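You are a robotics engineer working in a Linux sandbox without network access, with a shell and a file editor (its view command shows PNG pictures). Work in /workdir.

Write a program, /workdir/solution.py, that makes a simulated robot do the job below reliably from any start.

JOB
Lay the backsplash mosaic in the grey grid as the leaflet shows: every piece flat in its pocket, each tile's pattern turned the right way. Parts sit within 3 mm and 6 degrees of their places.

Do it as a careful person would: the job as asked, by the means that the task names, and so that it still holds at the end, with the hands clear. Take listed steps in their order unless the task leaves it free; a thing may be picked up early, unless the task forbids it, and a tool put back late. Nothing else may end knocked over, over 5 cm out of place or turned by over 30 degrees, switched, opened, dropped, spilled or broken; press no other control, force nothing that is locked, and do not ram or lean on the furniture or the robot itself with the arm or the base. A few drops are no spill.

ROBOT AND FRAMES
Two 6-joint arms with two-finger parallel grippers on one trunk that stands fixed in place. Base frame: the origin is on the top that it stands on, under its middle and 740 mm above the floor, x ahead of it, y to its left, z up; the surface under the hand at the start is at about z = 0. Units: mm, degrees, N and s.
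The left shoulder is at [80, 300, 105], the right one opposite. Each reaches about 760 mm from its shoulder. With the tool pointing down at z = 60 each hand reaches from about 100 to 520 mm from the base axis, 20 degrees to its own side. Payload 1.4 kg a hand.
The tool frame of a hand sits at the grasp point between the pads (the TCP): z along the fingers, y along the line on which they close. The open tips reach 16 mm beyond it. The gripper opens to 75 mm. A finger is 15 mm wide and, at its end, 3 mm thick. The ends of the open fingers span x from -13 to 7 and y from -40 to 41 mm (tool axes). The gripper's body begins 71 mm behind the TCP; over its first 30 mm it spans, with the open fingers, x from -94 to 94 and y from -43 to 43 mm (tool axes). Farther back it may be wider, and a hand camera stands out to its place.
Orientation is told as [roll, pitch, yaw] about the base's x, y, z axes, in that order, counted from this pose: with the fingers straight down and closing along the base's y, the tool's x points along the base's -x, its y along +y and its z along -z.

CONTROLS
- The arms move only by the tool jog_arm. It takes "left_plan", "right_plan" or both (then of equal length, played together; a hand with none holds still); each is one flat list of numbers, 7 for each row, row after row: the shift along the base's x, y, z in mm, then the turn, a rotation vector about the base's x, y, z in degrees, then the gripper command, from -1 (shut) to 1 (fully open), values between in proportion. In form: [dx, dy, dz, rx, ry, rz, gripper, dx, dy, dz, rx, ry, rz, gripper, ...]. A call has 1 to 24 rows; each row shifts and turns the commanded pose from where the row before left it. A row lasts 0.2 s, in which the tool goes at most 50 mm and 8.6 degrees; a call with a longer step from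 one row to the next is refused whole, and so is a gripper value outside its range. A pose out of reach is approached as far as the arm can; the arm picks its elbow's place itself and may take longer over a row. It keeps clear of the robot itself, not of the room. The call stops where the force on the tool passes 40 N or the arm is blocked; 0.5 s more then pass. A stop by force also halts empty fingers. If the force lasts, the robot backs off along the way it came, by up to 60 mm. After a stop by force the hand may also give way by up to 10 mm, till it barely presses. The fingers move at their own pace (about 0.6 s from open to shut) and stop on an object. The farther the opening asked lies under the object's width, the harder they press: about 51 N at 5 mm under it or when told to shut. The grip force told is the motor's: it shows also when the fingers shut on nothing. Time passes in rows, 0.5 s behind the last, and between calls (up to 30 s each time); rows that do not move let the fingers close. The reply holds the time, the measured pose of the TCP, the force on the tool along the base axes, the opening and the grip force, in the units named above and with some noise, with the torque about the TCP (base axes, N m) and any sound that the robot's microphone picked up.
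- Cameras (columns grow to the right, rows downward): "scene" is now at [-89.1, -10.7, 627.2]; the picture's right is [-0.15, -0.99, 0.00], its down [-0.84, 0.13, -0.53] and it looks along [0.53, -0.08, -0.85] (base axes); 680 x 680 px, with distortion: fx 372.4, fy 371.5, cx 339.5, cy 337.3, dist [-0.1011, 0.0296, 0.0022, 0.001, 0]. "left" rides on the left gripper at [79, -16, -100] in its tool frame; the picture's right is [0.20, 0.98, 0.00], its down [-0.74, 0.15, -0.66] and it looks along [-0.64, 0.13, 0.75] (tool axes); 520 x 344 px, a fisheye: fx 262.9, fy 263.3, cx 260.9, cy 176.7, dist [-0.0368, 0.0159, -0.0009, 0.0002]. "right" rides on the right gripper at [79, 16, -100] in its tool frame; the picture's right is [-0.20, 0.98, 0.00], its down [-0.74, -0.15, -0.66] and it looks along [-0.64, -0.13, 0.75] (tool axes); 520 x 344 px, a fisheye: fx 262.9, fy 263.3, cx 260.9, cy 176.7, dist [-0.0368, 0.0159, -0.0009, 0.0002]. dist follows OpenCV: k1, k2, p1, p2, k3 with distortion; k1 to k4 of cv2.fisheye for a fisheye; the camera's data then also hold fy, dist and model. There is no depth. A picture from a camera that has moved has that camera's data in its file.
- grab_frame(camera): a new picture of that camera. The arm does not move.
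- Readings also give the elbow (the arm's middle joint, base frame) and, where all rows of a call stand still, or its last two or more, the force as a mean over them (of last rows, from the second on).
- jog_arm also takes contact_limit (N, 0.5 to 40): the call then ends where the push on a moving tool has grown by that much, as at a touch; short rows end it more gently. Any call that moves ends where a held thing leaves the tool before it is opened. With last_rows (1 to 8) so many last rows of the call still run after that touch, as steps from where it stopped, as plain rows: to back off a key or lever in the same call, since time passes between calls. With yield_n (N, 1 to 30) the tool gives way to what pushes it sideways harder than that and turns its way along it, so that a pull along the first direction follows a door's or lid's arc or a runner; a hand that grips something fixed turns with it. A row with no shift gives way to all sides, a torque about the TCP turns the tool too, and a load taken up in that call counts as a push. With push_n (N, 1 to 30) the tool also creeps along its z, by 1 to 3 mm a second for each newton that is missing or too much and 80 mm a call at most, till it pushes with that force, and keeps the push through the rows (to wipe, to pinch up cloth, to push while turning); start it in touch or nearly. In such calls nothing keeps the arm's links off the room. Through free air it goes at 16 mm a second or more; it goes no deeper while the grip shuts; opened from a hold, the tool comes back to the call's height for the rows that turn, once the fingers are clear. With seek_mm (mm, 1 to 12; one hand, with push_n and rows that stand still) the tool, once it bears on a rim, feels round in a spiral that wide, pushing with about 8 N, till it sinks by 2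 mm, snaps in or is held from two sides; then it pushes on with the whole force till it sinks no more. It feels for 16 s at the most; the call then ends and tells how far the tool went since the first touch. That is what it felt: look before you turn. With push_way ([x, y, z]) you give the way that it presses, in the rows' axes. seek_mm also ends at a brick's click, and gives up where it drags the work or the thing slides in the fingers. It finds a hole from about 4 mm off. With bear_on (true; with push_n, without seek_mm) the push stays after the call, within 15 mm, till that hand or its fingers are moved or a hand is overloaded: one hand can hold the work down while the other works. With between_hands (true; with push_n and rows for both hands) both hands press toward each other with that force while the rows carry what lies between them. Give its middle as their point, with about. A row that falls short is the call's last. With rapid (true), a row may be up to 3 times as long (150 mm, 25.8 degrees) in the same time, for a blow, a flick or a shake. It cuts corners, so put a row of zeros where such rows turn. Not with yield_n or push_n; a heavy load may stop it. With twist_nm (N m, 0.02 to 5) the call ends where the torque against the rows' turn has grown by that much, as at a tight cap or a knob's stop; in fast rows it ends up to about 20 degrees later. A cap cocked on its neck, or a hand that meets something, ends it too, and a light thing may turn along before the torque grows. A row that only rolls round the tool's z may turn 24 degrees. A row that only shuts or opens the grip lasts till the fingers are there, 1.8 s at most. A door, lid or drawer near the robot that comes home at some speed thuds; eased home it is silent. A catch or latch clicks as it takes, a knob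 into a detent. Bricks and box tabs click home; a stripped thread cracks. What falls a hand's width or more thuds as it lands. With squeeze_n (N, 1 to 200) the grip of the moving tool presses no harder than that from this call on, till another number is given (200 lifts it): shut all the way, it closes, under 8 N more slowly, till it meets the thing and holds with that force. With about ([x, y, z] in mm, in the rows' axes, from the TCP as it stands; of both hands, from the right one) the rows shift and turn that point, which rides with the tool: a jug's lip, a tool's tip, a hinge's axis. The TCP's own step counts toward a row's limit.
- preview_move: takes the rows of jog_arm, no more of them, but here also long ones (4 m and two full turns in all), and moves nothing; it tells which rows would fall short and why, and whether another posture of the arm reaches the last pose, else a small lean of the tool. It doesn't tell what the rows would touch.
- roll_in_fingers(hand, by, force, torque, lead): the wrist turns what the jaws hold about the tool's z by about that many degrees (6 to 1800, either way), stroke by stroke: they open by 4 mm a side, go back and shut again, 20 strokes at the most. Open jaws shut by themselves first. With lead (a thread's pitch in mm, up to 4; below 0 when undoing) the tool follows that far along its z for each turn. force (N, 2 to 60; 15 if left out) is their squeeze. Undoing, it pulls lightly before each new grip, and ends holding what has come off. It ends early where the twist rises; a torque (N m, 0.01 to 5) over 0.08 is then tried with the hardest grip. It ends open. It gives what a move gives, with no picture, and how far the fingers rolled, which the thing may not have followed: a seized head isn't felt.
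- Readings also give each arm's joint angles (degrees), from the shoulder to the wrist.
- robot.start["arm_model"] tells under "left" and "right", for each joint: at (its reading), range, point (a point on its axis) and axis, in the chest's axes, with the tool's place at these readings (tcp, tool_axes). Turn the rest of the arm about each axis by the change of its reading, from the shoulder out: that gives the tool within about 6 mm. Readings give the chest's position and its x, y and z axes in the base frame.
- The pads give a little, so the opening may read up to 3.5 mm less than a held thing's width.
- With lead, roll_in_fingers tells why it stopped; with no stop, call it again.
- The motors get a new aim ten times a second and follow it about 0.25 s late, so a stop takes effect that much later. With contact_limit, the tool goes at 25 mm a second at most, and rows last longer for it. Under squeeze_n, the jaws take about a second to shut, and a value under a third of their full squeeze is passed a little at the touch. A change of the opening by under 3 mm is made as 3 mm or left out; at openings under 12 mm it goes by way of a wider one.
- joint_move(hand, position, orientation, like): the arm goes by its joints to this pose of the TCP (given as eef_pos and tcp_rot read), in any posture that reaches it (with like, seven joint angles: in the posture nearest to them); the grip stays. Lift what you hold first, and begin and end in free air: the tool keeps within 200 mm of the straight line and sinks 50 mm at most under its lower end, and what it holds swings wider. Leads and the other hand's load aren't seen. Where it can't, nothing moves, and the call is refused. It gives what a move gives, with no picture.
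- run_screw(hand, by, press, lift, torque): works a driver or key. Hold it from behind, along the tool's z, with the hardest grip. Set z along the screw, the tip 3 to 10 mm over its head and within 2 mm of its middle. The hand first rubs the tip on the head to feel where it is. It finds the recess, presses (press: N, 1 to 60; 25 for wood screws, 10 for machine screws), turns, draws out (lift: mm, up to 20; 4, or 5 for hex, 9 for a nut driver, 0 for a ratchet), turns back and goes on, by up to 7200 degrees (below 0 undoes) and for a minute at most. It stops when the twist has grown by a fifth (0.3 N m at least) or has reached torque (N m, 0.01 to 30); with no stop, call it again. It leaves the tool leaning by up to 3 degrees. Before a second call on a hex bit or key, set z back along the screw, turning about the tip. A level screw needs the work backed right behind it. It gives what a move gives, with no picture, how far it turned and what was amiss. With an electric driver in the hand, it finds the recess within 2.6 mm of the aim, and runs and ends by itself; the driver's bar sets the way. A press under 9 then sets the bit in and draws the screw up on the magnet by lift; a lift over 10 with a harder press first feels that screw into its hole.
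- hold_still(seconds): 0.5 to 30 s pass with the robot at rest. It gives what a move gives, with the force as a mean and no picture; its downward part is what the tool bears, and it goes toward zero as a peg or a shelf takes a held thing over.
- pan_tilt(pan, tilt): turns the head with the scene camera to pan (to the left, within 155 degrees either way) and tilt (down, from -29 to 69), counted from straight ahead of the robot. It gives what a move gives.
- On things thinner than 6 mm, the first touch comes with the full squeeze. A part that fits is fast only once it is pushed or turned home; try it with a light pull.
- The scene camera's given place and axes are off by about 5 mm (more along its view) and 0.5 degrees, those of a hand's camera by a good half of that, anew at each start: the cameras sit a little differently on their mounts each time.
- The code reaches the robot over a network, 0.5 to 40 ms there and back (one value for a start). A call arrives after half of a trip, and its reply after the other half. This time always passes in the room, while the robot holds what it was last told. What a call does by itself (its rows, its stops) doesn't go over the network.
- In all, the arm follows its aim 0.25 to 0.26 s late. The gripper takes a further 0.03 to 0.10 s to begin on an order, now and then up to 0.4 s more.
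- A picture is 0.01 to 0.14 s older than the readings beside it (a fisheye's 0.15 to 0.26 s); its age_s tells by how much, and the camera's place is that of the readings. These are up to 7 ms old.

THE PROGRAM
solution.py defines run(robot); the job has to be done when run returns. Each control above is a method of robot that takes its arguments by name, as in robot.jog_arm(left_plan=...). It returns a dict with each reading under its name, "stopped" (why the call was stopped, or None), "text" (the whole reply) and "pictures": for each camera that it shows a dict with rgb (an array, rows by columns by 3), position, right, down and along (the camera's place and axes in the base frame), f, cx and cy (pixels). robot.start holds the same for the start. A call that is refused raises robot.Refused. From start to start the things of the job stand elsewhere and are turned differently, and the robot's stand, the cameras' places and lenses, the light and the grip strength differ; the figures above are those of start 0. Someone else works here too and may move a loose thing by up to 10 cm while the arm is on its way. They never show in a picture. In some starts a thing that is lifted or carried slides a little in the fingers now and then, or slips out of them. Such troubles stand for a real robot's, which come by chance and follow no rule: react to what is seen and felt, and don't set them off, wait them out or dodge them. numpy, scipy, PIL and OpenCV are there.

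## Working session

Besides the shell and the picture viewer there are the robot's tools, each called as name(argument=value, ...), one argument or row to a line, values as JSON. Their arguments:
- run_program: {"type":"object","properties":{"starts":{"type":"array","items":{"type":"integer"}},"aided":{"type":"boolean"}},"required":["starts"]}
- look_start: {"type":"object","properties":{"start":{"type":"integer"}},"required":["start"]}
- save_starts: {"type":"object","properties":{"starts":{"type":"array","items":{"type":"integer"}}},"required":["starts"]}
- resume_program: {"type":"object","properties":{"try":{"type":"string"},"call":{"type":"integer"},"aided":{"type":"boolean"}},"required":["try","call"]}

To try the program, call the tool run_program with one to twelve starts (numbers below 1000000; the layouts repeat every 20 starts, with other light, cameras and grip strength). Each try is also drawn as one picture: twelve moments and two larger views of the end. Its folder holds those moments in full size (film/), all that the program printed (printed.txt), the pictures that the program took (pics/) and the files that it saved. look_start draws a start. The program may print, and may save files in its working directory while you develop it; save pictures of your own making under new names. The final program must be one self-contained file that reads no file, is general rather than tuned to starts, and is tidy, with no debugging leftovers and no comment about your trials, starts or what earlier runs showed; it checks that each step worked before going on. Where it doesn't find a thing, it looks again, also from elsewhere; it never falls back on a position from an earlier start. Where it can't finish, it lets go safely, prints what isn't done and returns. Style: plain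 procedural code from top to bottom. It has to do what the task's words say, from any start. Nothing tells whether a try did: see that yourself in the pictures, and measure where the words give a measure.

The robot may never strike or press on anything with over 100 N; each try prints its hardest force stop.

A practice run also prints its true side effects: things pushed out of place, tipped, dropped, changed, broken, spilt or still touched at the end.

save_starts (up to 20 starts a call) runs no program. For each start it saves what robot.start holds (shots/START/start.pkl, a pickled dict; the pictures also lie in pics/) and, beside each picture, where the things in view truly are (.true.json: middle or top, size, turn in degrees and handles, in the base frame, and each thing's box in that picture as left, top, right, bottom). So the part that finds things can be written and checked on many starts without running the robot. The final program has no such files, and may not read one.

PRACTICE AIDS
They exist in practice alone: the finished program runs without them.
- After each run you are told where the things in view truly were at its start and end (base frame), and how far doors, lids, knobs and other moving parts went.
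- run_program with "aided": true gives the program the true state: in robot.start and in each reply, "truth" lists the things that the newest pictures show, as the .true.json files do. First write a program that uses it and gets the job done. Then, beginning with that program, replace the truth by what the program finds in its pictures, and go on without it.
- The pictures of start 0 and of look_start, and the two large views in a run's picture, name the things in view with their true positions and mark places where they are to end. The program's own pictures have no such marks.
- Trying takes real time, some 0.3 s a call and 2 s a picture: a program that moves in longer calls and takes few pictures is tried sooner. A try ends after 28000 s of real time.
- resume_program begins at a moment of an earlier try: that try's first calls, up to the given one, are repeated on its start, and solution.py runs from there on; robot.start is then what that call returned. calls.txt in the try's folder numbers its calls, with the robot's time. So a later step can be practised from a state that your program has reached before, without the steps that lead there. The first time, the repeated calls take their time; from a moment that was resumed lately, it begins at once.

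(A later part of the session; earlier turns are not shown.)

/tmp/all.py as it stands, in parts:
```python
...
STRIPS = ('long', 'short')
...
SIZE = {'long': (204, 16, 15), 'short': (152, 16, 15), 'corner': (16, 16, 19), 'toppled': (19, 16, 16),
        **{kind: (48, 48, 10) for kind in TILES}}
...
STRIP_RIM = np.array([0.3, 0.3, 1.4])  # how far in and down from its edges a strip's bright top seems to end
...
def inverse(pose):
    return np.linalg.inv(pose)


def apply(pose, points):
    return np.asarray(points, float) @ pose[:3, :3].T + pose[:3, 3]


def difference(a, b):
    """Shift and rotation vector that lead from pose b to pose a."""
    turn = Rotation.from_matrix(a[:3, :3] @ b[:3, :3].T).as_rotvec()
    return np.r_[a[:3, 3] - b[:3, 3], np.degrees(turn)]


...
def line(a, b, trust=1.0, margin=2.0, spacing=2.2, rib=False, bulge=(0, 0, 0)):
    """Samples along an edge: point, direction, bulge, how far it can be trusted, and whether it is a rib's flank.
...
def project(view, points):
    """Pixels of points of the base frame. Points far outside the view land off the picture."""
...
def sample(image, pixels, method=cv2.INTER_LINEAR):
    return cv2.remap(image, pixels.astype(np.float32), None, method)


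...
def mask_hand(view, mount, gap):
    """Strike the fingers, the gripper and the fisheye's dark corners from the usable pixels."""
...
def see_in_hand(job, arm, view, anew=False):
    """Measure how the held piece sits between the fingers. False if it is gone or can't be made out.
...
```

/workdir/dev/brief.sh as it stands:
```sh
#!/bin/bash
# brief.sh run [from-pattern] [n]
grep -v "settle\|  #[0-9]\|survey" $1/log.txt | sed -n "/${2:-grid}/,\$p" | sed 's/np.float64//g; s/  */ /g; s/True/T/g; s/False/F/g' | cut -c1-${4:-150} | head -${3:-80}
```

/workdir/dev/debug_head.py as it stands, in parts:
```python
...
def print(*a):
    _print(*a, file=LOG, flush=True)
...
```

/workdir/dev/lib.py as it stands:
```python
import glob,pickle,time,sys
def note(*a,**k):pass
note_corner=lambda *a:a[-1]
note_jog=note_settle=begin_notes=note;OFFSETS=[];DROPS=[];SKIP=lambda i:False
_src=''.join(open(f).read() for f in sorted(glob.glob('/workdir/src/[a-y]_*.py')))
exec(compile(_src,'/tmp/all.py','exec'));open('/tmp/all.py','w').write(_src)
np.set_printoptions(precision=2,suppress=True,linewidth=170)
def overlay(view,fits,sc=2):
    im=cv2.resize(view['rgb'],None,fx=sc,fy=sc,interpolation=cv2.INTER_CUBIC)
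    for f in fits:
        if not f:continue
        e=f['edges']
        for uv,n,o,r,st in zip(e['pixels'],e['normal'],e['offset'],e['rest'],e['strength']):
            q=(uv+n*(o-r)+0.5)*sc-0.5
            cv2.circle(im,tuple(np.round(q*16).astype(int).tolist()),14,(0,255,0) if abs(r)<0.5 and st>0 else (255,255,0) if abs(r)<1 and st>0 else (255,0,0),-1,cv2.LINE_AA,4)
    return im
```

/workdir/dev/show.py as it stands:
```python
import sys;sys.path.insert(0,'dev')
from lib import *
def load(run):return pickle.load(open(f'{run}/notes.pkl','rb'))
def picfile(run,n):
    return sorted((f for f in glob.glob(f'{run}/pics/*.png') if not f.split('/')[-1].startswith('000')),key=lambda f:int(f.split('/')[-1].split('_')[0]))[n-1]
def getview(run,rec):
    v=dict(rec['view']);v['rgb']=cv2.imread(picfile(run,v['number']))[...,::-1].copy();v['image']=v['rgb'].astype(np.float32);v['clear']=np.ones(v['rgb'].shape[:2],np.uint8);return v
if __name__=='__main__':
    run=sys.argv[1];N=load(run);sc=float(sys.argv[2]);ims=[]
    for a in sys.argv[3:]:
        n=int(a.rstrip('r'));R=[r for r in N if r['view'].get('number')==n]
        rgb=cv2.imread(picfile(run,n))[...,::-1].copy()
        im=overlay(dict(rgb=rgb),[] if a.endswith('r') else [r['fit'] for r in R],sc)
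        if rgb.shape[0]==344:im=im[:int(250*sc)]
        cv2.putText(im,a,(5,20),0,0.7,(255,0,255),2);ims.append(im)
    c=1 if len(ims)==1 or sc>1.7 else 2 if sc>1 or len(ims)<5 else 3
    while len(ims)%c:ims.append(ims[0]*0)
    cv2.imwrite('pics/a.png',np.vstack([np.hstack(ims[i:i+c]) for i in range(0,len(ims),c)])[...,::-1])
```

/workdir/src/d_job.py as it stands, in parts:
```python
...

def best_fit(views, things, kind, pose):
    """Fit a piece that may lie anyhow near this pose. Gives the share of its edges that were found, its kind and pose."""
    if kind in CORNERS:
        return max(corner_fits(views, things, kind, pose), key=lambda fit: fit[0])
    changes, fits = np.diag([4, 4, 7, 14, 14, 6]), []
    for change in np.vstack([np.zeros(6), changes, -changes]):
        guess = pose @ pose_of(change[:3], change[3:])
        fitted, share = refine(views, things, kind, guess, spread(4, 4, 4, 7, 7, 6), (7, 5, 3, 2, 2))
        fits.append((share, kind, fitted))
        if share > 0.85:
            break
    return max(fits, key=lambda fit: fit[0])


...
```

```bash
cd /workdir && bash dev/brief.sh runs/020_start10 "^long piece at (-88, 0) ('right" 75 170 | grep -v "hand F\|faults"
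```

```text
long piece at (-88, 0) ('right', 0, 180, 3.0) [ 243. -119.] t 1108.5 # 153
 close 1.0 [-0.4 0.56 0.01 0.11 0. 0.16] [ 242.92 -118.56 33.06] 1.2
 hand T 0.95 [ 0.28 0.13 -0.04 0.08 1.26 0.13] gap 15.3
 servo [-0.53 -0.34] [0.54 0.48] [5.22 5.17 3.17 3.12] 5
 examine long 0.93 [-0.02 -0.2 0.09 0.05 -1.6 0.23] [ 243.71 -116.37 31.09] 1.6 [158, 159, 160] [T, T, T]
 TRUTH long border strip [248.0, -116.0, 24.0] -90.0 0 [16.0, 31.0]
 SEAT long 0.37 [-0.18 -0.4 ] [ 0.21 -0.24 0.43 -0.01]
 examine corner 1.39 [ 2.24 -2.58 -0.03 -0.01 0.01 17.11] [ 430.51 -460.3 30.97] 0.0 [161, 162, 163, 164, 165] [F, T, F, F, F]
 TRUTH corner tile [437.0, -457.0, 22.0] -178.0 0 [12.0, 31.0]
 examine corner 1.34 [-4.52 0.28 -0.34 0.03 0.02 -8.94] [467.52 14.91 30.66] 0.0 [168, 169, 170, 171, 172] [T, T, T, T, T]
 TRUTH corner tile [470.0, 18.0, 22.0] -7.0 0 [12.0, 31.0]
 examine corner 1.44 [ 2.44 -0.55 0.85 0.01 -0.01 -4.84] [ 450.21 -357.78 31.85] 0.0 [173, 174, 175, 176, 177] [F, F, T, T, T]
 TRUTH corner tile [456.0, -355.0, 22.0] 102.0 0 [12.0, 31.0]
 examine toppled 0.98 [ 0.09 -2.87 -3.78 0.02 -0.01 76.62] [529.42 91.83 15.22] 0.0 [178, 179, 180] [T, F, F]
 TRUTH corner tile [531.0, 96.0, 8.0] -88.0 90 [0.0, 16.0]
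corner piece at (88, 114) ('left', -14, 90, 35.2) [468. 15.] t 1293.9 # 182
 close 1.52 [ 0.1 0.33 0.01 -0.2 -0.32 0.45] [467.62 15.24 30.67] 0.3
 examine corner 1.22 [ 0.04 -0.28 -0.01 0.19 0.32 0.87] [467.65 14.96 30.65] 0.0 [184, 185, 186, 187, 188] [T, T, T, T, T]
 TRUTH corner tile [470.0, 18.0, 22.0] -7.0 0 [12.0, 31.0]
 SEAT corner 21.71 [46.72 19.17] [-4.35 -4.34 -4.35 -4.35]
corner piece at (88, 114) ('right', -14, 0, 38.4) [ 431. -460.] t 1378.0 # 188
 close 1.66 [-0.57 0.36 0.07 -0.33 -0.62 0.94] [ 429.94 -459.94 31.04] 0.7
 hand 1.13 0.92 [-0.95 1.12 0.18 -0.12 -0.84 0.36] gap 15.0
 servo [-0.12 -0.58] [0.12 0.58] [4.73 4.68 4.72 4.66] 5
 examine corner 1.06 [46.47 19.22 -4.15 0.03 0.08 -7.4 ] [467.22 15.45 30.85] 0.1 [193, 194, 195, 196, 197] [T, T, T, T, T]
 TRUTH corner tile [470.0, 18.0, 22.0] -7.0 0 [12.0, 31.0]
 examine toppled 0.9 [ 0.34 -0.23 -0.72 3.2 5.59 3.42] [467.56 15.23 30.13] 6.5 [198, 199, 200, 201, 202] [T, T, T, T, T]
 TRUTH corner tile [470.0, 18.0, 22.0] -7.0 0 [12.0, 31.0]
 SEAT toppled 20.61 [44.72 20.42] [-4.27 -3.55 -5.94 -5.21]
corner piece at (88, 114) ('right', -22, 90, 30.5) [468. 15.] t 1484.5 # 202
 close -37.13 [ 2.01 -0.68 17.32 -0.03 -0.02 0.01] [469.66 14.29 47.97] 0.0
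 examine corner 1.13 [-46.45 -18.83 4.36 -0.03 -0. 6.39] [421.2 -3.87 35.01] 0.0 [204, 205, 206, 207, 208] [T, T, T, T, T]
 TRUTH corner tile [424.0, -2.0, 26.0] 180.0 0 [16.0, 35.0]
 examine corner 1.1 [46.62 19.24 -5.1 -0.67 -0.46 83.82] [467.82 15.38 29.92] 0.8 [209, 210, 211, 212, 213] [T, T, T, T, T]
 TRUTH corner tile [470.0, 18.0, 22.0] -7.0 0 [12.0, 31.0]
 examine corner 1.06 [-46.59 -19.38 5.04 -0.73 1.3 5.94] [421.22 -4. 34.96] 1.0 [214, 215, 216, 217, 218] [T, F, T, T, T]
 examine corner 0.96 [ 0.13 -0.01 -0.03 0.91 -0.55 -0.7 ] [421.36 -4.01 34.93] 0.0 [221, 222, 223, 224, 225] [T, T, T, T, T]
 TRUTH corner tile [424.0, -2.0, 26.0] 180.0 0 [16.0, 35.0]
 SEAT corner 0.38 [ 0.61 -0.24] [-0.07 -0.07 -0.07 -0.06]
corner piece at (88, -114) ('right', 0, 0, 8.3) [ 450. -358.] t 1756.1 # 225
 close 1.47 [-0.12 -1.4 -0.08 0.33 -0.03 1.18] [ 450.09 -359.17 31.77] 0.3
 hand 0.85 0.75 [ 1.16 0.16 -0.06 -0.14 0.06 -0. ] gap 15.0
 servo [-0.81 0.36] [0.83 0.38] [6.14 6.18 6.13 6.18] 5.8
 examine corner 1.18 [-0.3 0.5 -0.2 -0. -0.03 0.22] [ 418.39 -231.26 34.8 ] 0.0 [230, 231, 232, 233, 234] [T, T, T, T, T]
 TRUTH corner tile [423.0, -229.0, 26.0] -90.0 0 [16.0, 35.0]
 SEAT corner 0.24 [-0.29 0.5 ] [-0.2 -0.2 -0.19 -0.19]
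corner piece at (-88, 114) ('left', -22, 0, 51.1) relay [468. 15.] t 1848.6 # 236
 close 1.39 [ 0.78 0.01 0.04 -0.1 -0.21 0.94] [468.34 15.23 30.18] 6.3
 examine corner 1.36 [ 1.15 1.42 3.21 -0.03 0.03 -0.32] [333.58 -37.55 45.21] 0.0 [238, 239, 240, 241, 242] [T, T, T, T, T]
 TRUTH green tile [336.0, -38.0, 21.0] 0.0 0 [16.0, 26.0]
 SEAT corner 40.52 [ 89.13 -34.58] [10.22 10.21 10.21 10.2 ]
corner piece at (-88, 114) ('right', 0, 90, 8.4) [334. -38.] t 1924.5 # 242
 close 1.66 [-0.13 0.47 -0.01 0.03 -0.01 -0.13] [333.45 -37.07 45.2 ] 0.0
 hand 0.73 0.71 [ 0.54 0.36 -0.03 0.24 0.15 0.03] gap 15.0
 servo [-0.65 -0.05] [0.67 0.07] [5.24 5.25 5.23 5.24] 5
 examine corner 1.19 [ 0.56 0.73 0.08 -0.02 0.03 -0.23] [245.32 -1.44 35.08] 0.0 [247, 248, 249, 250, 251] [T, T, T, T, T]
 TRUTH corner tile [248.0, -1.0, 26.0] -90.0 0 [16.0, 35.0]
 SEAT corner 0.35 [0.55 0.73] [0.09 0.08 0.08 0.08]
corner piece at (-88, -114) ('left', -38, 0, 91.5) relay [529. 92.] t 2011.2 # 253
 close 0.91 [-0.01 0.44 0.05 0.04 0.54 -0.13] [529.41 92.27 15.28] 0.5
 examine toppled 1.33 [ 2.53 2.26 0.13 -0.05 -0.01 -0.08] [334.96 -36.71 42.13] 0.0 [255, 256, 257, 258, 259] [T, T, T, T, T]
 TRUTH green tile [336.0, -38.0, 21.0] 0.0 0 [16.0, 26.0]
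 SEAT toppled 88.32 [ 90.51 194.26] [7.13 7.12 7.13 7.12]
corner piece at (-88, -114) ('right', -30, 180, 24.8) relay [335. -37.] t 2098.2 # 259
 close 1.1 [ 0.02 0.16 -0.01 -0.13 0.09 -0.58] [334.99 -36.55 42.11] 0.2
 examine corner 1.15 [-1.79 -7.47 -0.19 0.02 0. 2.54] [ 329.22 -202.43 44.81] 0.0 [261, 262, 263, 264, 265] [T, T, T, T, T]
 TRUTH green tile [336.0, -193.0, 21.0] 180.0 0 [16.0, 26.0]
 SEAT corner 39.39 [86.28 28.52] [9.81 9.81 9.81 9.81]
corner piece at (-88, -114) ('right', 0, 270, 8.1) [ 329. -202.] t 2167.3 # 265
 close 1.78 [ 0.36 -0.51 0. 0. -0.05 0.24] [ 329.58 -202.94 44.81] 0.1
 hand 0.65 0.65 [-0.41 0.07 0.01 0.26 0.04 -0.13] gap 15.0
 servo [-0.27 -0.6 ] [0.31 0.64] [4.18 4.19 4.22 4.22] 5
 examine corner 1.34 [-0.34 -0.07 -0.06 0.04 0.01 1.09] [ 242.36 -230.23 34.94] 0.0 [270, 271, 272, 273, 274] [T, T, T, T, T]
```

```bash
cd /workdir && grep -A12 "^corner piece at (88, 114) ('left', -14" runs/020_start10/log.txt | cut -c1-160; echo; grep -A14 "^long piece at (88, 0) ('left', -14" runs/020_start3/log.txt | cut -c1-160; echo ======; bash dev/brief.sh runs/020_start2 "^blue piece at (52, 78) ('left" 32 170 | grep -v "faults"
```

```text
corner piece at (88, 114) ('left', -14, 90, 35.2)  [468.  15.] t 1293.9 # 182
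     #183 grid (0.87, 197) [ 0.38 -0.27 -0.    0.03  0.   -0.  ]
   close 1.52 [ 0.1   0.33  0.01 -0.2  -0.32  0.45] [467.62  15.24  30.67] 0.3
      settle [-1.55 -0.54  0.35  0.    0.41  0.3 ] [-0.08 -0.19  0.08 -0.73  0.27 -0.45]
      settle [-4.68  3.21 -3.44  0.49  1.25  0.1 ] [-0.05 -0.1  -0.08 -0.57  0.21 -0.29]
     #184 grid (0.92, 111) [-0.   -0.61 -0.13 -0.09  0.01 -0.03]
     #185 grid (0.9, 719) [ 1.44 -0.65 -0.11 -0.05 -0.21 -0.03]
     #186 grid (0.91, 722) [-0.17 -0.45 -0.1  -0.    0.03  0.04]
     #187 grid (0.98, 161) [-0.22  0.08 -0.79  0.04  0.03 -0.03]
     #188 grid (0.99, 115) [-0.38  0.03  0.06 -0.02  0.09 -0.06]
   examine corner 1.22 [ 0.04 -0.28 -0.01  0.19  0.32  0.87] [467.65  14.96  30.65] 0.0 [184, 185, 186, 187, 188] [True, True, True, True, True]
   TRUTH corner tile [470.0, 18.0, 22.0] -7.0 0 [12.0, 31.0]
   SEAT corner 21.71 [46.72 19.17] [-4.35 -4.34 -4.35 -4.35]

long piece at (88, 0) ('left', -14, 0, 12.5)  [ 185. -148.] t 1164.3 # 174
     #175 grid (0.96, 1115) [ 0.78  0.06  0.12  0.09 -0.01  0.2 ]
   close 0.82 [-0.03 -0.2   0.   -0.02  0.    0.01] [ 184.81 -147.73   24.19] 16.3
      settle [-0.36 -1.28 -2.71 -0.16  0.29 -0.06] [ 0.05 -0.02 -0.03 -0.05  0.11 -0.09]
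      settle [ 0.03 -1.27 -2.64 -0.26  0.09  0.09] [ 0.04  0.1   0.04 -0.21 -0.02 -0.08]
     #176 grid (0.95, 380) [-0.69  0.04 -0.07  0.03  0.07  0.06]
     #177 grid (0.92, 900) [ 0.14  0.08 -0.15 -0.03 -0.04  0.03]
     #178 grid (0.96, 1169) [-0.36  0.4  -0.16  0.05 -0.02  0.08]
   examine long 0.8 [-0.49  0.56  0.85  0.08 -6.91 -0.03] [ 184.32 -147.17   25.04] 23.2 [176, 177, 178] [True, True, True]
   SEAT long 82.74 [-28.48 181.36] [-1.62 -7.92 -1.58 -7.88]
long piece at (88, 0) ('right', 0, 180, 16.4)  [ 184. -147.] t 1234.2 # 180
     #181 grid (0.98, 820) [ 0.01 -0.41 -0.12  0.11 -0.02 -0.18]
   close 0.56 [ 0.01  0.05  0.    0.01 -0.   -0.05] [ 184.34 -147.12   25.04] 23.2
      settle [-0.2  -0.13 -0.12  0.04  0.01  0.1 ] [ 0.04 -0.04 -0.13  0.1   0.14 -0.1 ]
   empty 0.0
======
blue piece at (52, 78) ('left', -14, 180, 14.6) [406. 86.] t 127.1 # 14
 locate blue 0.87 1.0 [-0.84 -0.31 -0.33 -0.59 0.74 -2.12] 28.7 1.0 28.9
 close 0.94 [ 0.01 0.05 0.07 -0.36 0.05 -0.42] [405.48 85.6 28.94] 0.5
 hand T 0.99 [-0.03 0.12 -0.01 0.11 0. 0. ] gap 46.9
 hand F 0.93 [-0.05 0.04 0.04 -0.02 -0.09 0. ] gap 46.9
 hand F 0.94 [ 0.02 0.06 0.05 -0.03 0.14 -0.04] gap 46.9
 servo [-0.57 0.77] [0.69 0.88] [5.72 5.87 5.92 6.07] 5
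 hand F 0.96 [ 0.02 0.07 0.03 -0.03 0.08 -0.02] gap 46.9
 servo [ 0.85 -0.57] [0.93 0.66] [3.47 3.27 3.75 3.55] 5
 hand F 0.97 [ 0.01 0.07 0.01 0.03 0.05 -0.04] gap 46.9
 servo [0.04 0.13] [0.2 0.3] [5.65 5.77 5.63 5.76] 5
 examine blue 0.95 [-0.48 -0.38 1.27 -0.52 0.94 -0.39] [392.29 -26.57 27.27] 1.1 [22, 23, 24] [T, T, T]
 TRUTH blue tile [387.0, -37.0, 21.0] 180.0 0 [16.0, 26.0]
 SEAT blue 0.58 [0.64 0.47] [0.66 1.1 1.44 1.88]
 rubbed [ 0.61 -2.29 0.38 -0.62 -0.36 0.01] [2.9, -2.2, 5.5]
 examine blue 0.93 [-0.52 0.22 0.05 0. 0.08 0.23] [391.77 -26.35 27.32] 1.1 [25, 26, 27] [T, T, T]
 TRUTH blue tile [387.0, -36.0, 21.0] 180.0 0 [16.0, 26.0]
 SEAT blue 0.89 [1.18 0.25] [0.68 1.11 1.53 1.96]
 rubbed [ 1.7 -3.64 0.84 -0.88 -0.6 0.12] [1.3, -3.2, 5.9]
 examine blue 0.95 [ 0.22 -0.56 0.06 -0.04 -0.06 0.34] [391.99 -26.91 27.38] 1.1 [28, 29, 30] [T, T, T]
 TRUTH blue tile [387.0, -37.0, 21.0] -180.0 0 [16.0, 26.0]
 SEAT blue 0.73 [0.95 0.82] [0.74 1.21 1.54 2.01]
 rubbed [-0.5 -2.98 0.54 -0.42 -0.2 -0.17] [2.2, -1.9, 7.2]
 examine blue 0.92 [ 0.56 0.52 -0.03 0.22 0.01 0. ] [392.54 -26.38 27.34] 1.0 [31, 32, 33] [T, T, T]
 TRUTH blue tile [388.0, -36.0, 21.0] 180.0 0 [16.0, 26.0]
 SEAT blue 0.33 [0.39 0.26] [0.8 1.09 1.6 1.89]
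blue piece at (52, 78) ('right', -7, 180, 10.1) [393. -26.] t 267.7 # 33
 close 0.78 [-0.29 0.38 0.04 0.02 -0.06 0.18] [392.25 -26. 27.38] 1.0
 hand T 1.0 [ 0.93 0.12 -0. -0.1 -0.8 0.08] gap 46.9
 hand F 0.94 [ 0.1 0.11 -0.13 -0.02 -0.03 0.05] gap 46.9
 hand F 0.93 [-0.02 0.11 0.11 -0.03 0.11 0.04] gap 46.9
 servo [-0.53 -0.05] [0.56 0.07] [4.92 5. 4.96 5.04] 5
```

```bash
cd /workdir && bash dev/brief.sh runs/020_start2 "^yellow piece at (-52, 26) ('left" 200 150 | grep -v "faults\|hand F" | sed -n '1,6p;14,20p;36,100p' | grep -v "corner"
```

```text
yellow piece at (-52, 26) ('left', -14, 0, 11.3) [320. 166.] t 732.9 # 106
 locate yellow 0.86 0.62 [-0.93 3.84 2.35 -6.62 0.69 0.87] 31.3 0 31.3
 locate yellow 0.54 0.48 [ -21.13 9.93 4.72 1.35 -0.02 -132.44] 33.7 0 33.7
 locate yellow 0.48 0.62 [ 65.34 -112.64 4.44 0.26 0.3 -44.22] 33.4 0 33.4
 examine yellow 0.86 [-0.99 -0.72 0.36 -0.03 0.46 1.35] [319.38 165.05 29.36] 0.5 [108, 109, 110] [T, T, T]
 TRUTH yellow tile [315.0, 155.0, 24.0] -89.0 0 [19.0, 29.0]
 TRUTH yellow tile [284.0, -88.0, 21.0] -90.0 0 [16.0, 26.0]
 SEAT yellow 0.15 [0.1 0.11] [ 0.15 -0.01 0.1 -0.07]
yellow piece at (-52, -26) ('right', 0, 90, 3.7) [ 235. -373.] t 821.3 # 118
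 locate yellow 0.91 0.79 [ 1.91 2.4 6.54 -0.87 -0.28 2.56] 35.5 0 35.5
 locate yellow 0.65 0.42 [ 22.67 7.5 2.85 0.61 -0.11 137.19] 31.9 0.41 29.0
 locate yellow 0.38 0.36 [114.17 -59.44 2.59 0.25 0.06 43.8 ] 31.6 0.33 29.0
 examine yellow 0.93 [ 2.02 -2.77 -1.4 -0.07 0.09 2.16] [ 237.51 -375.38 27.6 ] 0.1 [120, 121, 122] [F, F, T]
 TRUTH blue tile [283.0, -192.0, 21.0] 0.0 0 [16.0, 26.0]
 SEAT blue 0.31 [-0.39 -0.42] [ 0.06 0.06 -0.21 -0.2 ]
short piece at (0, 114) ('left', -7, 0, 6.0) [340. 241.] t 942.8 # 137
 locate short 0.74 1.0 [-3.95 -0.62 2.39 0.09 -0.32 0.11] 36.4 0.87 34.2
 close 1.0 [-0.07 0.66 0.16 0.01 -0.92 0.01] [336.96 240.81 34.32] 1.4
 hand T 1.0 [ 0.62 -0.51 0.03 -0.01 0.1 -0.09] gap 15.0
 servo [ 0.23 -0.38] [0.25 0.56] [6.04 6.05 5.78 5.79] 5
 examine short 1.0 [ 3.73 -0.34 1.84 -2.68 -1.51 -0.22] [344.42 9.37 32.84] 3.1 [143, 144, 145] [T, T, T]
 TRUTH short border strip [340.0, -1.0, 26.0] 0.0 2 [16.0, 35.0]
 SEAT short 2.99 [ 4.12 -1.05] [ 0.24 -0.51 4.23 3.48]
short piece at (0, 114) ('right', 0, 0, 8.6) [344. 9.] t 994.5 # 145
 close 1.0 [ 0.72 -0.21 0.01 0. -0.09 0.1 ] [345.14 9.16 32.85] 3.1
 hand T 0.93 [-0. -0.08 -0.02 0.04 0.1 0.09] gap 15.3
 servo [0.36 1.26] [0.37 1.43] [5.78 5.81 6.24 6.27] 5
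 servo [-0.56 0.16] [0.58 0.3 ] [4.95 4.89 4.31 4.25] 5
 examine short 0.94 [-2.12 0.48 2.16 -2.21 1.6 -0.25] [338.58 10.18 33.16] 2.7 [151, 152, 153] [T, T, T]
 TRUTH short border strip [333.0, -1.0, 25.0] 0.0 2 [16.0, 35.0]
 SEAT short 1.86 [-2.54 -0.1 ] [ 4.61 3.99 0.36 -0.26]
short piece at (0, 114) ('right', 0, 0, 6.4) [339. 10.] t 1038.9 # 153
 close 0.99 [ 0.2 -0.21 0. 0. -0.02 0.03] [338.78 9.98 33.16] 2.7
 hand T 0.69 [ 0.01 0.06 0.01 -0.02 0.67 -0.27] gap 15.0
 slid? 0.98 [ 1.83 0.66 -2.52 0.11 3.39 0.36]
 servo [1.85 0.97] [1.88 1.23] [7.13 7.18 7.65 7.7 ] 6.1
 servo [ 0.28 -0.07] [0.33 0.52] [6.05 6.08 6.36 6.39] 6.0
 examine short 1.0 [-0.02 0.74 0.17 -2.58 -0. 0.02] [340.67 10.45 31.17] 2.6 [159, 160, 161] [T, T, T]
 TRUTH short border strip [336.0, -1.0, 24.0] 0.0 0 [16.0, 31.0]
 SEAT short 0.04 [-0.02 0.06] [ 0.55 -0.17 0.54 -0.18]
short piece at (0, -114) ('right', 0, 0, 2.2) [ 338. -440.] t 1072.5 # 161
 locate short 0.81 1.0 [ 3.78 -8.44 0.83 -0.12 0.97 0.21] 34.8 1.0 34.0
 close 0.99 [ 0.28 0.07 0.01 0.01 0.17 -0.09] [ 342.77 -448.65 33.97] 0.4
 hand T 0.73 [ 0.11 0.17 -0. 0.01 -0.13 0.23] gap 15.0
 slid? 0.98 [ 2.32 0.63 -2.2 0.03 0.17 0.35]
 servo [0.4 0.19] [0.41 0.2 ] [5.1 5.12 7.19 7.22] 6.3
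 examine short 1.0 [ 2.21 -0. 1.96 -1.83 -1.45 0.18] [ 343.38 -218.29 32.96] 2.3 [167, 168, 169] [T, T, T]
 TRUTH short border strip [338.0, -229.0, 25.0] 0.0 2 [16.0, 35.0]
 SEAT short 1.88 [ 2.59 -0.48] [ 0.31 -0.2 4.14 3.63]
short piece at (0, -114) ('right', 0, 0, 5.6) [ 343. -218.] t 1111.5 # 169
 close 0.99 [ 0.08 -0.16 0. 0. -0.01 0.02] [ 343.46 -218.45 32.96] 2.3
 hand T 0.73 [-0.1 0.22 -0.01 0.03 0.51 0.11] gap 15.0
 slid? 1.0 [ 0.48 0.43 -0.92 0.08 2.18 0.43]
 servo [ 0.04 -0.51] [0.06 0.61] [4.32 4.31 5.87 5.86] 5
 examine short 1.0 [-0. -0.28 -0.05 -1.56 0.05 -0.29] [ 341.16 -218.57 30.95] 1.6 [174, 175, 176] [T, T, T]
 TRUTH short border strip [335.0, -230.0, 24.0] 0.0 0 [16.0, 31.0]
 SEAT short 0.49 [-0.02 -0.69] [ 0.23 -0.2 0.12 -0.32]
long piece at (88, 0) ('right', 0, 0, 6.5) [ 339. -491.] t 1150.3 # 176
 locate long 0.85 1.0 [ 2.44 -6.93 0.4 0.19 -0.08 0.27] 34.4 1.0 34.0
 close 1.0 [-0.19 -0.27 0.04 -0.02 -0.03 -0.07] [ 341.2 -498.43 34.09] 0.2
 hand T 0.76 [ 0.11 0.52 0.02 -0.03 0.85 0.02] gap 15.3
 servo [0.08 0.55] [0.13 0.91] [1.92 1.95 5.94 5.98] 5
 examine long 0.97 [ 0.21 0.03 0.02 0.02 0.38 -0.01] [ 429.13 -104.08 31.02] 0.4 [182, 183, 184] [T, T, T]
 TRUTH long border strip [423.0, -115.0, 24.0] 90.0 0 [16.0, 31.0]
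 SEAT long 0.05 [ 0.04 -0.11] [-0.07 0.04 -0. 0.11]
long piece at (-88, 0) ('left', -7, 0, 4.2) [340. 292.] t 1210.7 # 184
 locate long 0.85 0.99 [-0.27 -1.05 0.85 -0.27 0.22 0.29] 34.8 0.99 34.0
 close 0.97 [-0.2 0.04 0.06 0.02 -0. -0.14] [339.86 290.74 34.1 ] 0.1
 hand T 0.63 [ 1.17 -0.29 -0.02 -0.08 1.16 -0.09] gap 15.3
 slid? 0.91 [ 6.77 -0.42 3.79 -0.26 6.4 -0.34]
 servo [-0.23 -0.52] [0.24 0.64] [5.31 5.35 6.38 6.42] 5.2
 examine long 0.95 [-0.28 -6.97 2.15 -1.16 0.37 -0.59] [ 252.65 -111.44 33.15] 1.2 [190, 191, 192] [T, T, T]
 TRUTH long border strip [247.0, -122.0, 26.0] -91.0 1 [16.0, 35.0]
 SEAT long 5.27 [-7.27 0.4 ] [4.18 4.28 0.03 0.13]
long piece at (-88, 0) ('right', 0, 180, 3.0) [ 253. -111.] t 1287.0 # 192
 close 1.0 [-0.16 0.28 0. 0.03 0. 0.13] [ 252.48 -111.16 33.15] 1.2
 hand T 0.55 [ 0.01 0.28 0.03 -0.05 0.55 -0.24] gap 15.3
 slid? 0.88 [1.87 0.49 3.41 0.25 7.21 0.65]
```

```bash
cd /workdir && export OMP_NUM_THREADS=1 && python3 - <<'EOF'
import pickle,numpy as np
np.set_printoptions(precision=2,suppress=True,linewidth=170)
J=pickle.load(open('runs/020_start10/jogs.pkl','rb'))
for j in J:
    if 1308<j['t']<1335:print(round(j['t'],1),j['arm'],len(j['aims']),j['aims'][-1],j['aims'][-1]-j['q'],j['gap'],j['force'],j.get('error'))
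EOF
grep -n "short piece at (0, -114) ('right', 0, 0, 2.2)" -A16 runs/020_start2/log.txt | grep "#"; python3 dev/show.py runs/020_start2 1.4 164r 164 166r 166 187r 187 189r 189
```

```text
1313.5 left 2 [  38.44   32.21   84.99   51.19  117.6  -112.7 ] [-0.12 -0.25 -0.38  0.63 -0.15  0.07] 74.7 [0.7, -0.5, -1.7] None
1319.6 left 24 [ 32.79  53.64  35.14  83.45  89.71 -14.3 ] [ 0.02 -0.34 -0.03 -0.54 -0.63  1.53] 61.5 [2.8, -1.4, 0.0] None
1322.8 left 13 [32.08 51.83 37.59 77.48 95.68 24.92] [ 0.02 -0.38 -0.04 -0.55  0.44  0.65] 61.5 [-0.1, 0.2, -1.4] None
1324.7 left 7 [32.06 49.66 48.66 68.59 95.35 24.96] [ 0.09 -0.48  0.64 -0.86  0.19  0.6 ] 61.5 [2.5, -1.8, 0.2] None
1325.8 left 2 [34.12 52.98 43.39 71.35 96.41 27.34] [ 0.02  0.73 -1.07  1.18  0.62  0.8 ] 29.7 [-4.1, 2.3, -0.7] None
1327.7 left 7 [34.23 51.89 47.51 66.88 96.66 27.24] [ 0.06 -0.19 -0.33 -0.38  0.52  0.51] 29.7 [3.2, -2.2, 0.4] [-1.55 -0.54  0.35  0.    0.41  0.3 ]
1329.6 left 7 [34.26 51.98 47.35 67.04 96.6  27.4 ] [-0.08 -0.45  0.94 -0.37  0.3   0.33] 29.7 [-1.1, 1.5, -0.2] [-4.68  3.21 -3.44  0.49  1.25  0.1 ]
1330.5 left 2 [33.83 52.78 46.23 68.11 95.35 25.78] [-0.14  0.19 -0.07  0.53 -0.5  -0.59] 29.7 [0.2, -1.0, -0.1] None
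1331.6 left 2 [34.07 54.01 38.92 73.53 96.16 26.48] [ 0.02  0.21 -0.    1.06  0.18  0.1 ] 29.7 [-3.1, 2.0, -1.8] None
495:short piece at (0, -114) ('right', 0, 0, 2.2)  [ 338. -440.] t 1072.5 # 161
496-     #162 grid (0.97, 156) [ 0.48 -0.82 -0.13 -0.01 -0.06 -0.08]
499-     #163 grid (0.96, 46) [ 0.26 -0.19  0.07  0.02 -0.02 -0.05]
500-     #163 grid (0.96, 48) [ 0.28 -0.27  0.04  0.01 -0.05 -0.06]
504-     #164 grid (0.9, 1134) [ 0.23 -0.44 -0.08 -0.05  0.02  0.15]
507-     #165 grid (0.89, 1043) [ 0.34 -0.21  0.38  0.05  0.02 -0.03]
510-     #166 grid (0.9, 1001) [-0.11  0.05  0.02 -0.02  0.04  0.19]
```

View /workdir/pics/a.png

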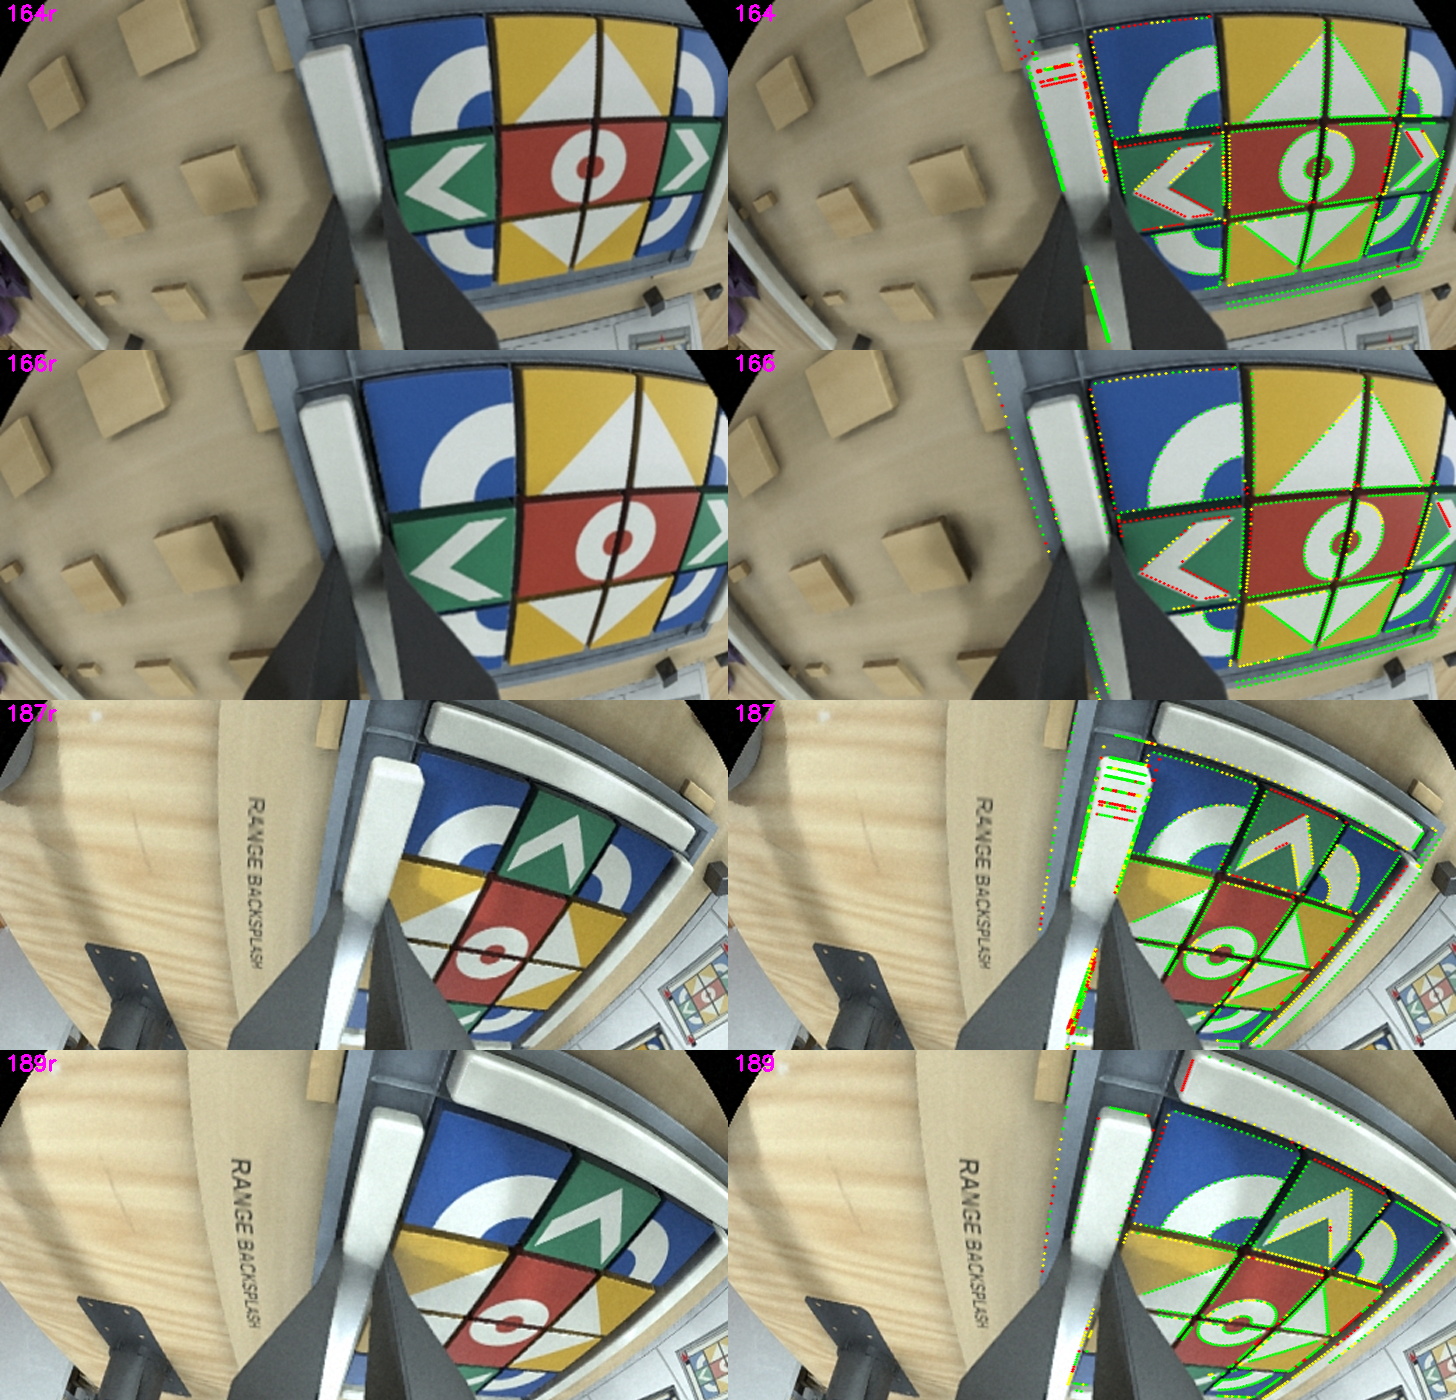

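```bash
cd /workdir && export OMP_NUM_THREADS=1 && cat > dev/s1.py <<'EOF'
import sys;sys.path.insert(0,'dev')
from show import *
def cases(run):
    N=load(run);out=[]
    grid={r['view']['number']:r for r in N if r['tag']=='grid'}
    R=[r for r in N if r['tag'] in STRIPS and r['fit']]
    for i,r in enumerate(R[:-1]):
        if r['caller']=='fit' and R[i+1]['caller']=='best_fit' and R[i+1]['view']['number']==r['view']['number']+1:
            E=[e for e in R[i+1:i+14] if e['view']['number']==R[i+1]['view']['number']];e=max(E,key=lambda e:e['fit']['share'])
            held=r['fit']['motion']@r['start'];after=e['fit']['motion']@e['start']
            if e['fit']['share']>0.8 and np.linalg.norm((held-after)[:2,3])<12:out.append((r,held,after,grid[r['view']['number']]))
    return out
if __name__=='__main__':
  ims=[]
  for run in sys.argv[1:]:
    for r,held,after,g in cases(run):
        v=getview(run,r);k=r['tag'];eye=v['pose'][:3,3];s=np.sign(apply(inverse(held),eye)[0])
        off=apply(inverse(held),after[:3,3])[0]*s
        t=np.arange(-9,9.01,0.125);y=np.arange(-11,11.01,0.125)
        P=np.stack(np.broadcast_arrays(s*(SIZE[k][0]/2+off+t[:,None]),y[None],0),-1)
        im=sample(v['rgb'],project(v,apply(held,P)),cv2.INTER_CUBIC)[::-1].copy()
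        e=apply(inverse(held),eye);d=(abs(e[0])-SIZE[k][0]/2-off)*15/(e[2]+15)
        for x,c in((0,(255,0,0)),(d,(0,255,0)),(-off,(255,0,255))):
            row=int((9-x)*8);cv2.line(im,(0,row),(22,row),c,1);cv2.line(im,(155,row),(177,row),c,1)
        cv2.putText(im,'%s %s %.1f'%(run[5:8]+run[14:],k[0],off),(25,135),0,0.45,(0,0,255),1);ims.append(im)
  while len(ims)%8:ims.append(ims[0]*0)
  cv2.imwrite('pics/a.png',np.vstack([np.hstack(ims[i:i+8]) for i in range(0,len(ims),8)])[...,::-1])
EOF
python3 dev/s1.py runs/020_start* runs/014_start* runs/012_start*
```

```text
(no output)
```

View /workdir/pics/a.png

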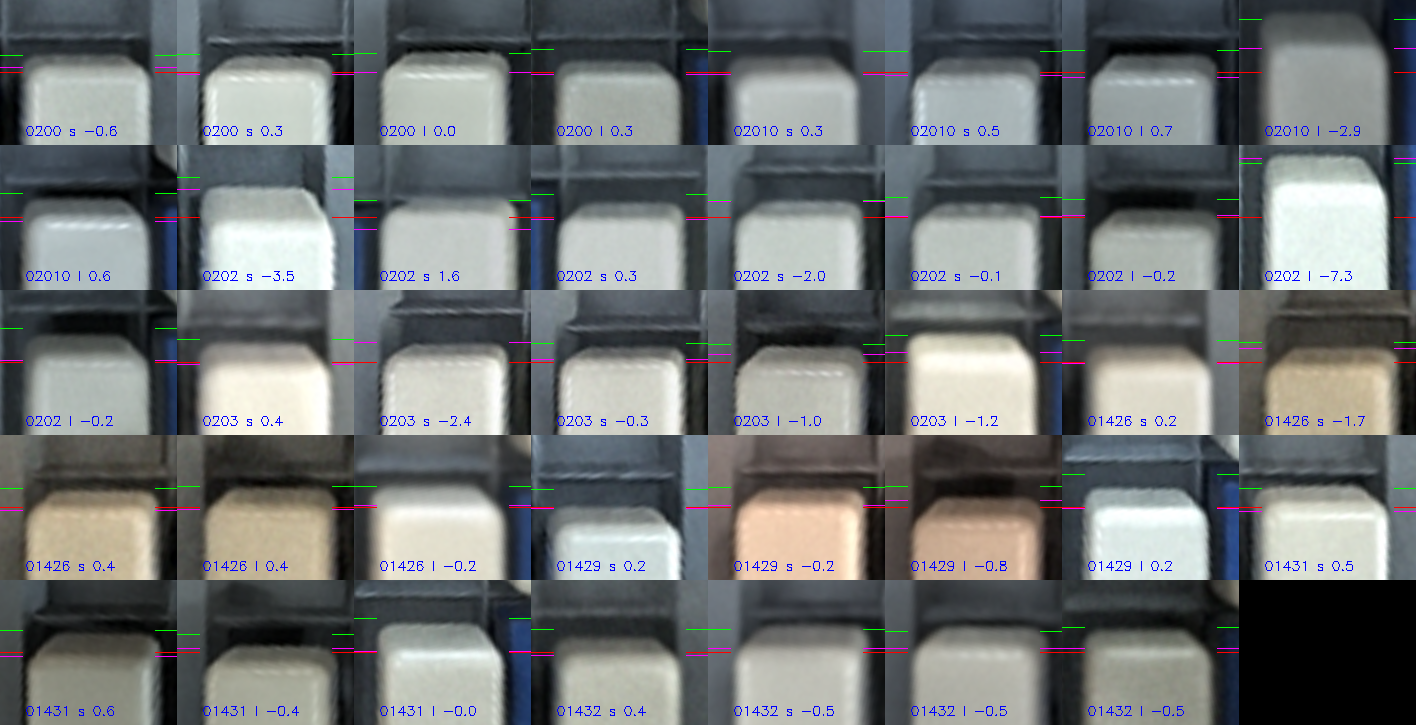

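```bash
cd /workdir && export OMP_NUM_THREADS=1 && cat > dev/s2.py <<'EOF'
import sys;sys.path.insert(0,'dev')
from s1 import *
import lib
def dump():
    out=[]
    for run in sorted(glob.glob('runs/020_start*')+glob.glob('runs/014_start*')):
        N=load(run);grid={r['view']['number']:r for r in N if r['tag']=='grid'}
        for r,held,after,g in cases(run):
            n=r['view']['number'];seq=[]
            while any(x['tag']==r['tag'] and x['caller']=='fit' and x['view']['number']==n for x in N):
                x=[x for x in N if x['tag']==r['tag'] and x['caller']=='fit' and x['view']['number']==n][0]
                v=getview(run,x);a=grid[n]['arm'];mask_hand(v,a['mount'],a['gap']);del v['image'];v.pop('truth',0)
                seq.insert(0,dict(view=v,things=x['things'],start=x['start'],tool=v['pose']@inverse(a['mount']),gap=a['gap']));n-=1
            out.append(dict(name=run[5:8]+run[14:]+r['tag'][0],kind=r['tag'],seq=seq,after=after))
    pickle.dump(out,open('/tmp/strips.pkl','wb'))
def evaluate(show=True):
    lib.print=lambda *a:0;errs=[];rows=[]
    for c in pickle.load(open('/tmp/strips.pkl','rb')):
        seq=c['seq'][-4:] if len(c['seq'])>6 else c['seq'];taken=inverse(seq[0]['start'])@seq[0]['tool']
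        piece=dict(kind=c['kind'],taken=taken,grip=taken);sh=[]
        for i,s in enumerate(seq):
            s['view']['image']=s['view']['rgb'].astype(np.float32);lib.tool_pose=lambda arm:s['tool'];piece['pose']=s['tool']@inverse(piece['grip'])
            ok=see_in_hand(dict(things=s['things']+[piece]),dict(held=piece,gap=s['gap']),s['view'],i==0);sh.append(ok)
        d=difference(inverse(s['tool'])@piece['pose'],inverse(taken));e=(inverse(s['tool'])@piece['pose']-inverse(s['tool'])@c['after'])[:3,3]
        e=(piece['pose']-c['after'])[:3,3]@(piece['pose'][:3,0]*(1,1,0))*np.sign(piece['pose'][:3,0]@s['tool'][:3,0]);errs.append(e)
        rows.append('%s %+.1f (%.1f %.1f %.1f p%.1f)%s'%(c['name'],e,*d[[0,1,2,4]],'' if all(sh) else ' FAIL'))
    if show:print(' | '.join(rows))
    errs=np.array(errs);print('median %.2f  mad %.2f  >1.5: %d  >1: %d'%(np.median(errs),np.median(abs(errs-np.median(errs))),(abs(errs)>1.5).sum(),(abs(errs)>1).sum()))
if __name__=='__main__':
    if len(sys.argv)>1:dump()
    evaluate()
EOF
time python3 dev/s2.py dump
```

```text
01426s -0.1 (1.5 -0.6 -3.1 p1.5) | 01426s +1.7 (2.3 0.0 -0.0 p-0.2) | 01426s -0.4 (-0.1 -0.1 -0.1 p-0.1) | 01426l -0.3 (0.3 0.0 -0.0 p0.5) | 01426l +0.2 (1.0 -0.6 0.0 p1.4) | 01429s -0.2 (1.8 0.1 0.0 p-0.4) | 01429s +0.2 (0.4 0.4 0.0 p0.3) | 01429l +0.8 (0.6 0.4 0.0 p0.7) | 01429l -0.1 (2.5 -0.8 2.5 p6.7) | 01431s -0.5 (-1.2 0.3 -0.0 p-0.2) | 01431s -0.6 (-2.2 0.5 0.0 p1.0) | 01431l +0.4 (2.4 0.2 0.0 p0.4) | 01431l +0.0 (1.2 -1.0 -5.0 p-0.2) | 01432s -0.4 (1.7 -0.3 -2.7 p1.5) | 01432s +0.4 (0.2 0.5 0.0 p0.8) | 01432l +0.5 (0.3 -0.1 -0.0 p0.0) | 01432l +0.4 (1.5 -0.8 0.0 p2.4) | 0200s +0.6 (0.4 -0.0 -0.1 p1.4) | 0200s -0.3 (0.1 0.1 -0.0 p0.5) | 0200l +0.0 (-0.1 0.0 -0.0 p0.3) | 0200l -0.3 (0.7 0.4 3.7 p4.5) | 02010s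 -0.2 (1.4 -0.6 -3.0 p0.3) | 02010s -0.5 (0.1 0.1 -0.0 p0.7) | 02010l -0.7 (0.5 0.1 -0.0 p1.0) | 02010l +2.9 (3.9 -0.7 2.7 p6.8) | 02010l -0.6 (0.3 0.1 -0.0 p1.4) | 0202s +3.5 (0.7 -0.4 0.0 p0.4) | 0202s -1.6 (-0.0 -0.0 -0.0 p0.6) | 0202s -0.3 (1.5 0.7 -2.5 p3.3) | 0202s +2.0 (2.3 0.6 -2.2 p-0.1) | 0202s +0.1 (0.5 0.3 -0.9 p1.6) | 0202l +0.2 (0.1 0.6 0.0 p0.7) | 0202l +7.3 (6.7 -0.1 3.7 p6.3) | 0202l +0.2 (-0.2 -0.4 -0.1 p0.0) | 0203s -0.4 (0.4 0.2 -0.1 p-0.3) | 0203s +2.4 (2.5 0.3 -1.1 p3.0) | 0203s +0.3 (0.1 0.3 -0.8 p2.2) | 0203l +0.9 (1.0 0.6 0.0 p1.8) | 0203l +1.2 (2.3 0.1 -0.1 p1.5)
median 0.10  mad 0.43  >1.5: 7  >1: 8
real	0m9.218s
user	0m8.367s
sys	0m0.782s
```

```bash
cd /workdir && export OMP_NUM_THREADS=1 && cat > dev/s3.py <<'EOF'
import sys;sys.path.insert(0,'dev')
from s2 import *
base=lib.outline
def variant(top,bot,inset,up,side=0):
    @lru_cache(None)
    def outline(kind):
        if kind not in STRIPS:return base(kind)
        x,y,z=np.array(SIZE[kind])*(0.5,0.5,0)-STRIP_RIM
        E=[line((s*x,-y,z),(s*x,y,z),top,2.5,1) for s in(-1,1) if top]+[line((-x,s*y,z),(x,s*y,z),1,4,3.5) for s in(-1,1)]
        xb=SIZE[kind][0]/2-inset
        E+=[line((s*xb,-y,up-15),(s*xb,y,up-15),bot,2.5,1) for s in(-1,1)]
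        if side:E+=[line((-x,s*(8-inset),up-15),(x,s*(8-inset),up-15),side,4,3.5) for s in(-1,1)]
        return np.vstack(E)
    lib.outline=outline
if __name__=='__main__':
  for a in ((1,1,0.3,1.4),(0.3,1,0.3,1.4),(0,1,0.3,1.4),(0,1,0.3,1.4,0.5),(0.3,1,0.3,1.4,0.5)):
    print(a);variant(*a);evaluate(a[0]==0 and len(a)==4)
EOF
python3 dev/s3.py
```

```text
(1, 1, 0.3, 1.4)
median -0.10  mad 0.46  >1.5: 6  >1: 8
(0.3, 1, 0.3, 1.4)
median 0.20  mad 0.68  >1.5: 7  >1: 14
(0, 1, 0.3, 1.4)
01426s -0.3 (1.4 -0.1 -0.9 p3.0) | 01426s -0.6 (-0.0 0.0 -0.0 p-0.0) | 01426s -0.3 (0.0 -0.1 -0.1 p-0.2) | 01426l -0.3 (0.3 -0.4 4.0 p-2.7) | 01426l -0.7 (0.1 -0.7 0.0 p2.3) | 01429s -2.1 (0.0 0.1 0.0 p-0.5) | 01429s -0.2 (0.0 0.4 0.0 p0.2) | 01429l +0.2 (-0.1 0.4 0.0 p0.7) | 01429l +1.5 (4.1 -0.7 2.4 p5.9) | 01431s +0.6 (-0.0 0.3 -0.0 p-0.1) | 01431s +1.7 (0.1 0.5 0.0 p1.0) | 01431l -2.0 (0.0 0.2 0.0 p0.4) FAIL | 01431l -0.1 (1.0 -1.0 -5.1 p-0.2) | 01432s -2.6 (-0.5 -0.3 -2.7 p1.8) | 01432s +0.2 (0.0 0.5 0.0 p0.8) | 01432l +0.2 (-0.0 -0.1 -0.0 p0.0) | 01432l -0.1 (1.1 0.0 4.8 p6.5) | 0200s +0.1 (-0.1 -0.0 -0.1 p1.4) | 0200s -0.4 (-0.0 0.1 -0.0 p0.5) | 0200l +0.1 (-0.0 0.0 -0.0 p0.3) | 0200l -1.3 (-0.3 0.4 3.8 p4.3) | 02010s +0.1 (1.7 -0.6 -3.0 p0.2) | 02010s -0.7 (-0.0 0.1 -0.0 p0.7) | 02010l -1.3 (-0.0 0.1 -0.0 p1.0) | 02010l -0.3 (1.8 0.2 7.8 p6.5) FAIL | 02010l -0.9 (-0.1 0.1 -0.0 p1.5) | 0202s -0.3 (-3.1 -0.2 -0.0 p1.6) | 0202s -1.6 (-0.0 -0.0 -0.0 p0.6) | 0202s -0.5 (1.2 0.7 -2.6 p3.5) | 0202s +1.3 (1.6 0.6 -2.2 p-0.2) | 0202s -0.5 (-0.0 0.2 -0.0 p0.7) | 0202l +0.1 (0.0 0.6 0.0 p0.9) | 0202l +2.3 (0.6 -0.6 0.0 p2.1) | 0202l -0.0 (-0.5 -0.5 -0.1 p0.0) | 0203s -1.1 (-0.2 -0.1 -2.9 p1.7) | 0203s -0.7 (-0.6 0.3 -1.0 p3.3) | 0203s -0.2 (-0.5 0.3 -0.8 p2.2) | 0203l -0.0 (0.1 0.6 0.0 p1.7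) | 0203l -1.2 (-0.1 0.1 -0.1 p1.9)
median -0.31  mad 0.44  >1.5: 6  >1: 12
(0, 1, 0.3, 1.4, 0.5)
median -0.32  mad 0.45  >1.5: 8  >1: 14
(0.3, 1, 0.3, 1.4, 0.5)
median 0.10  mad 0.64  >1.5: 7  >1: 13
```

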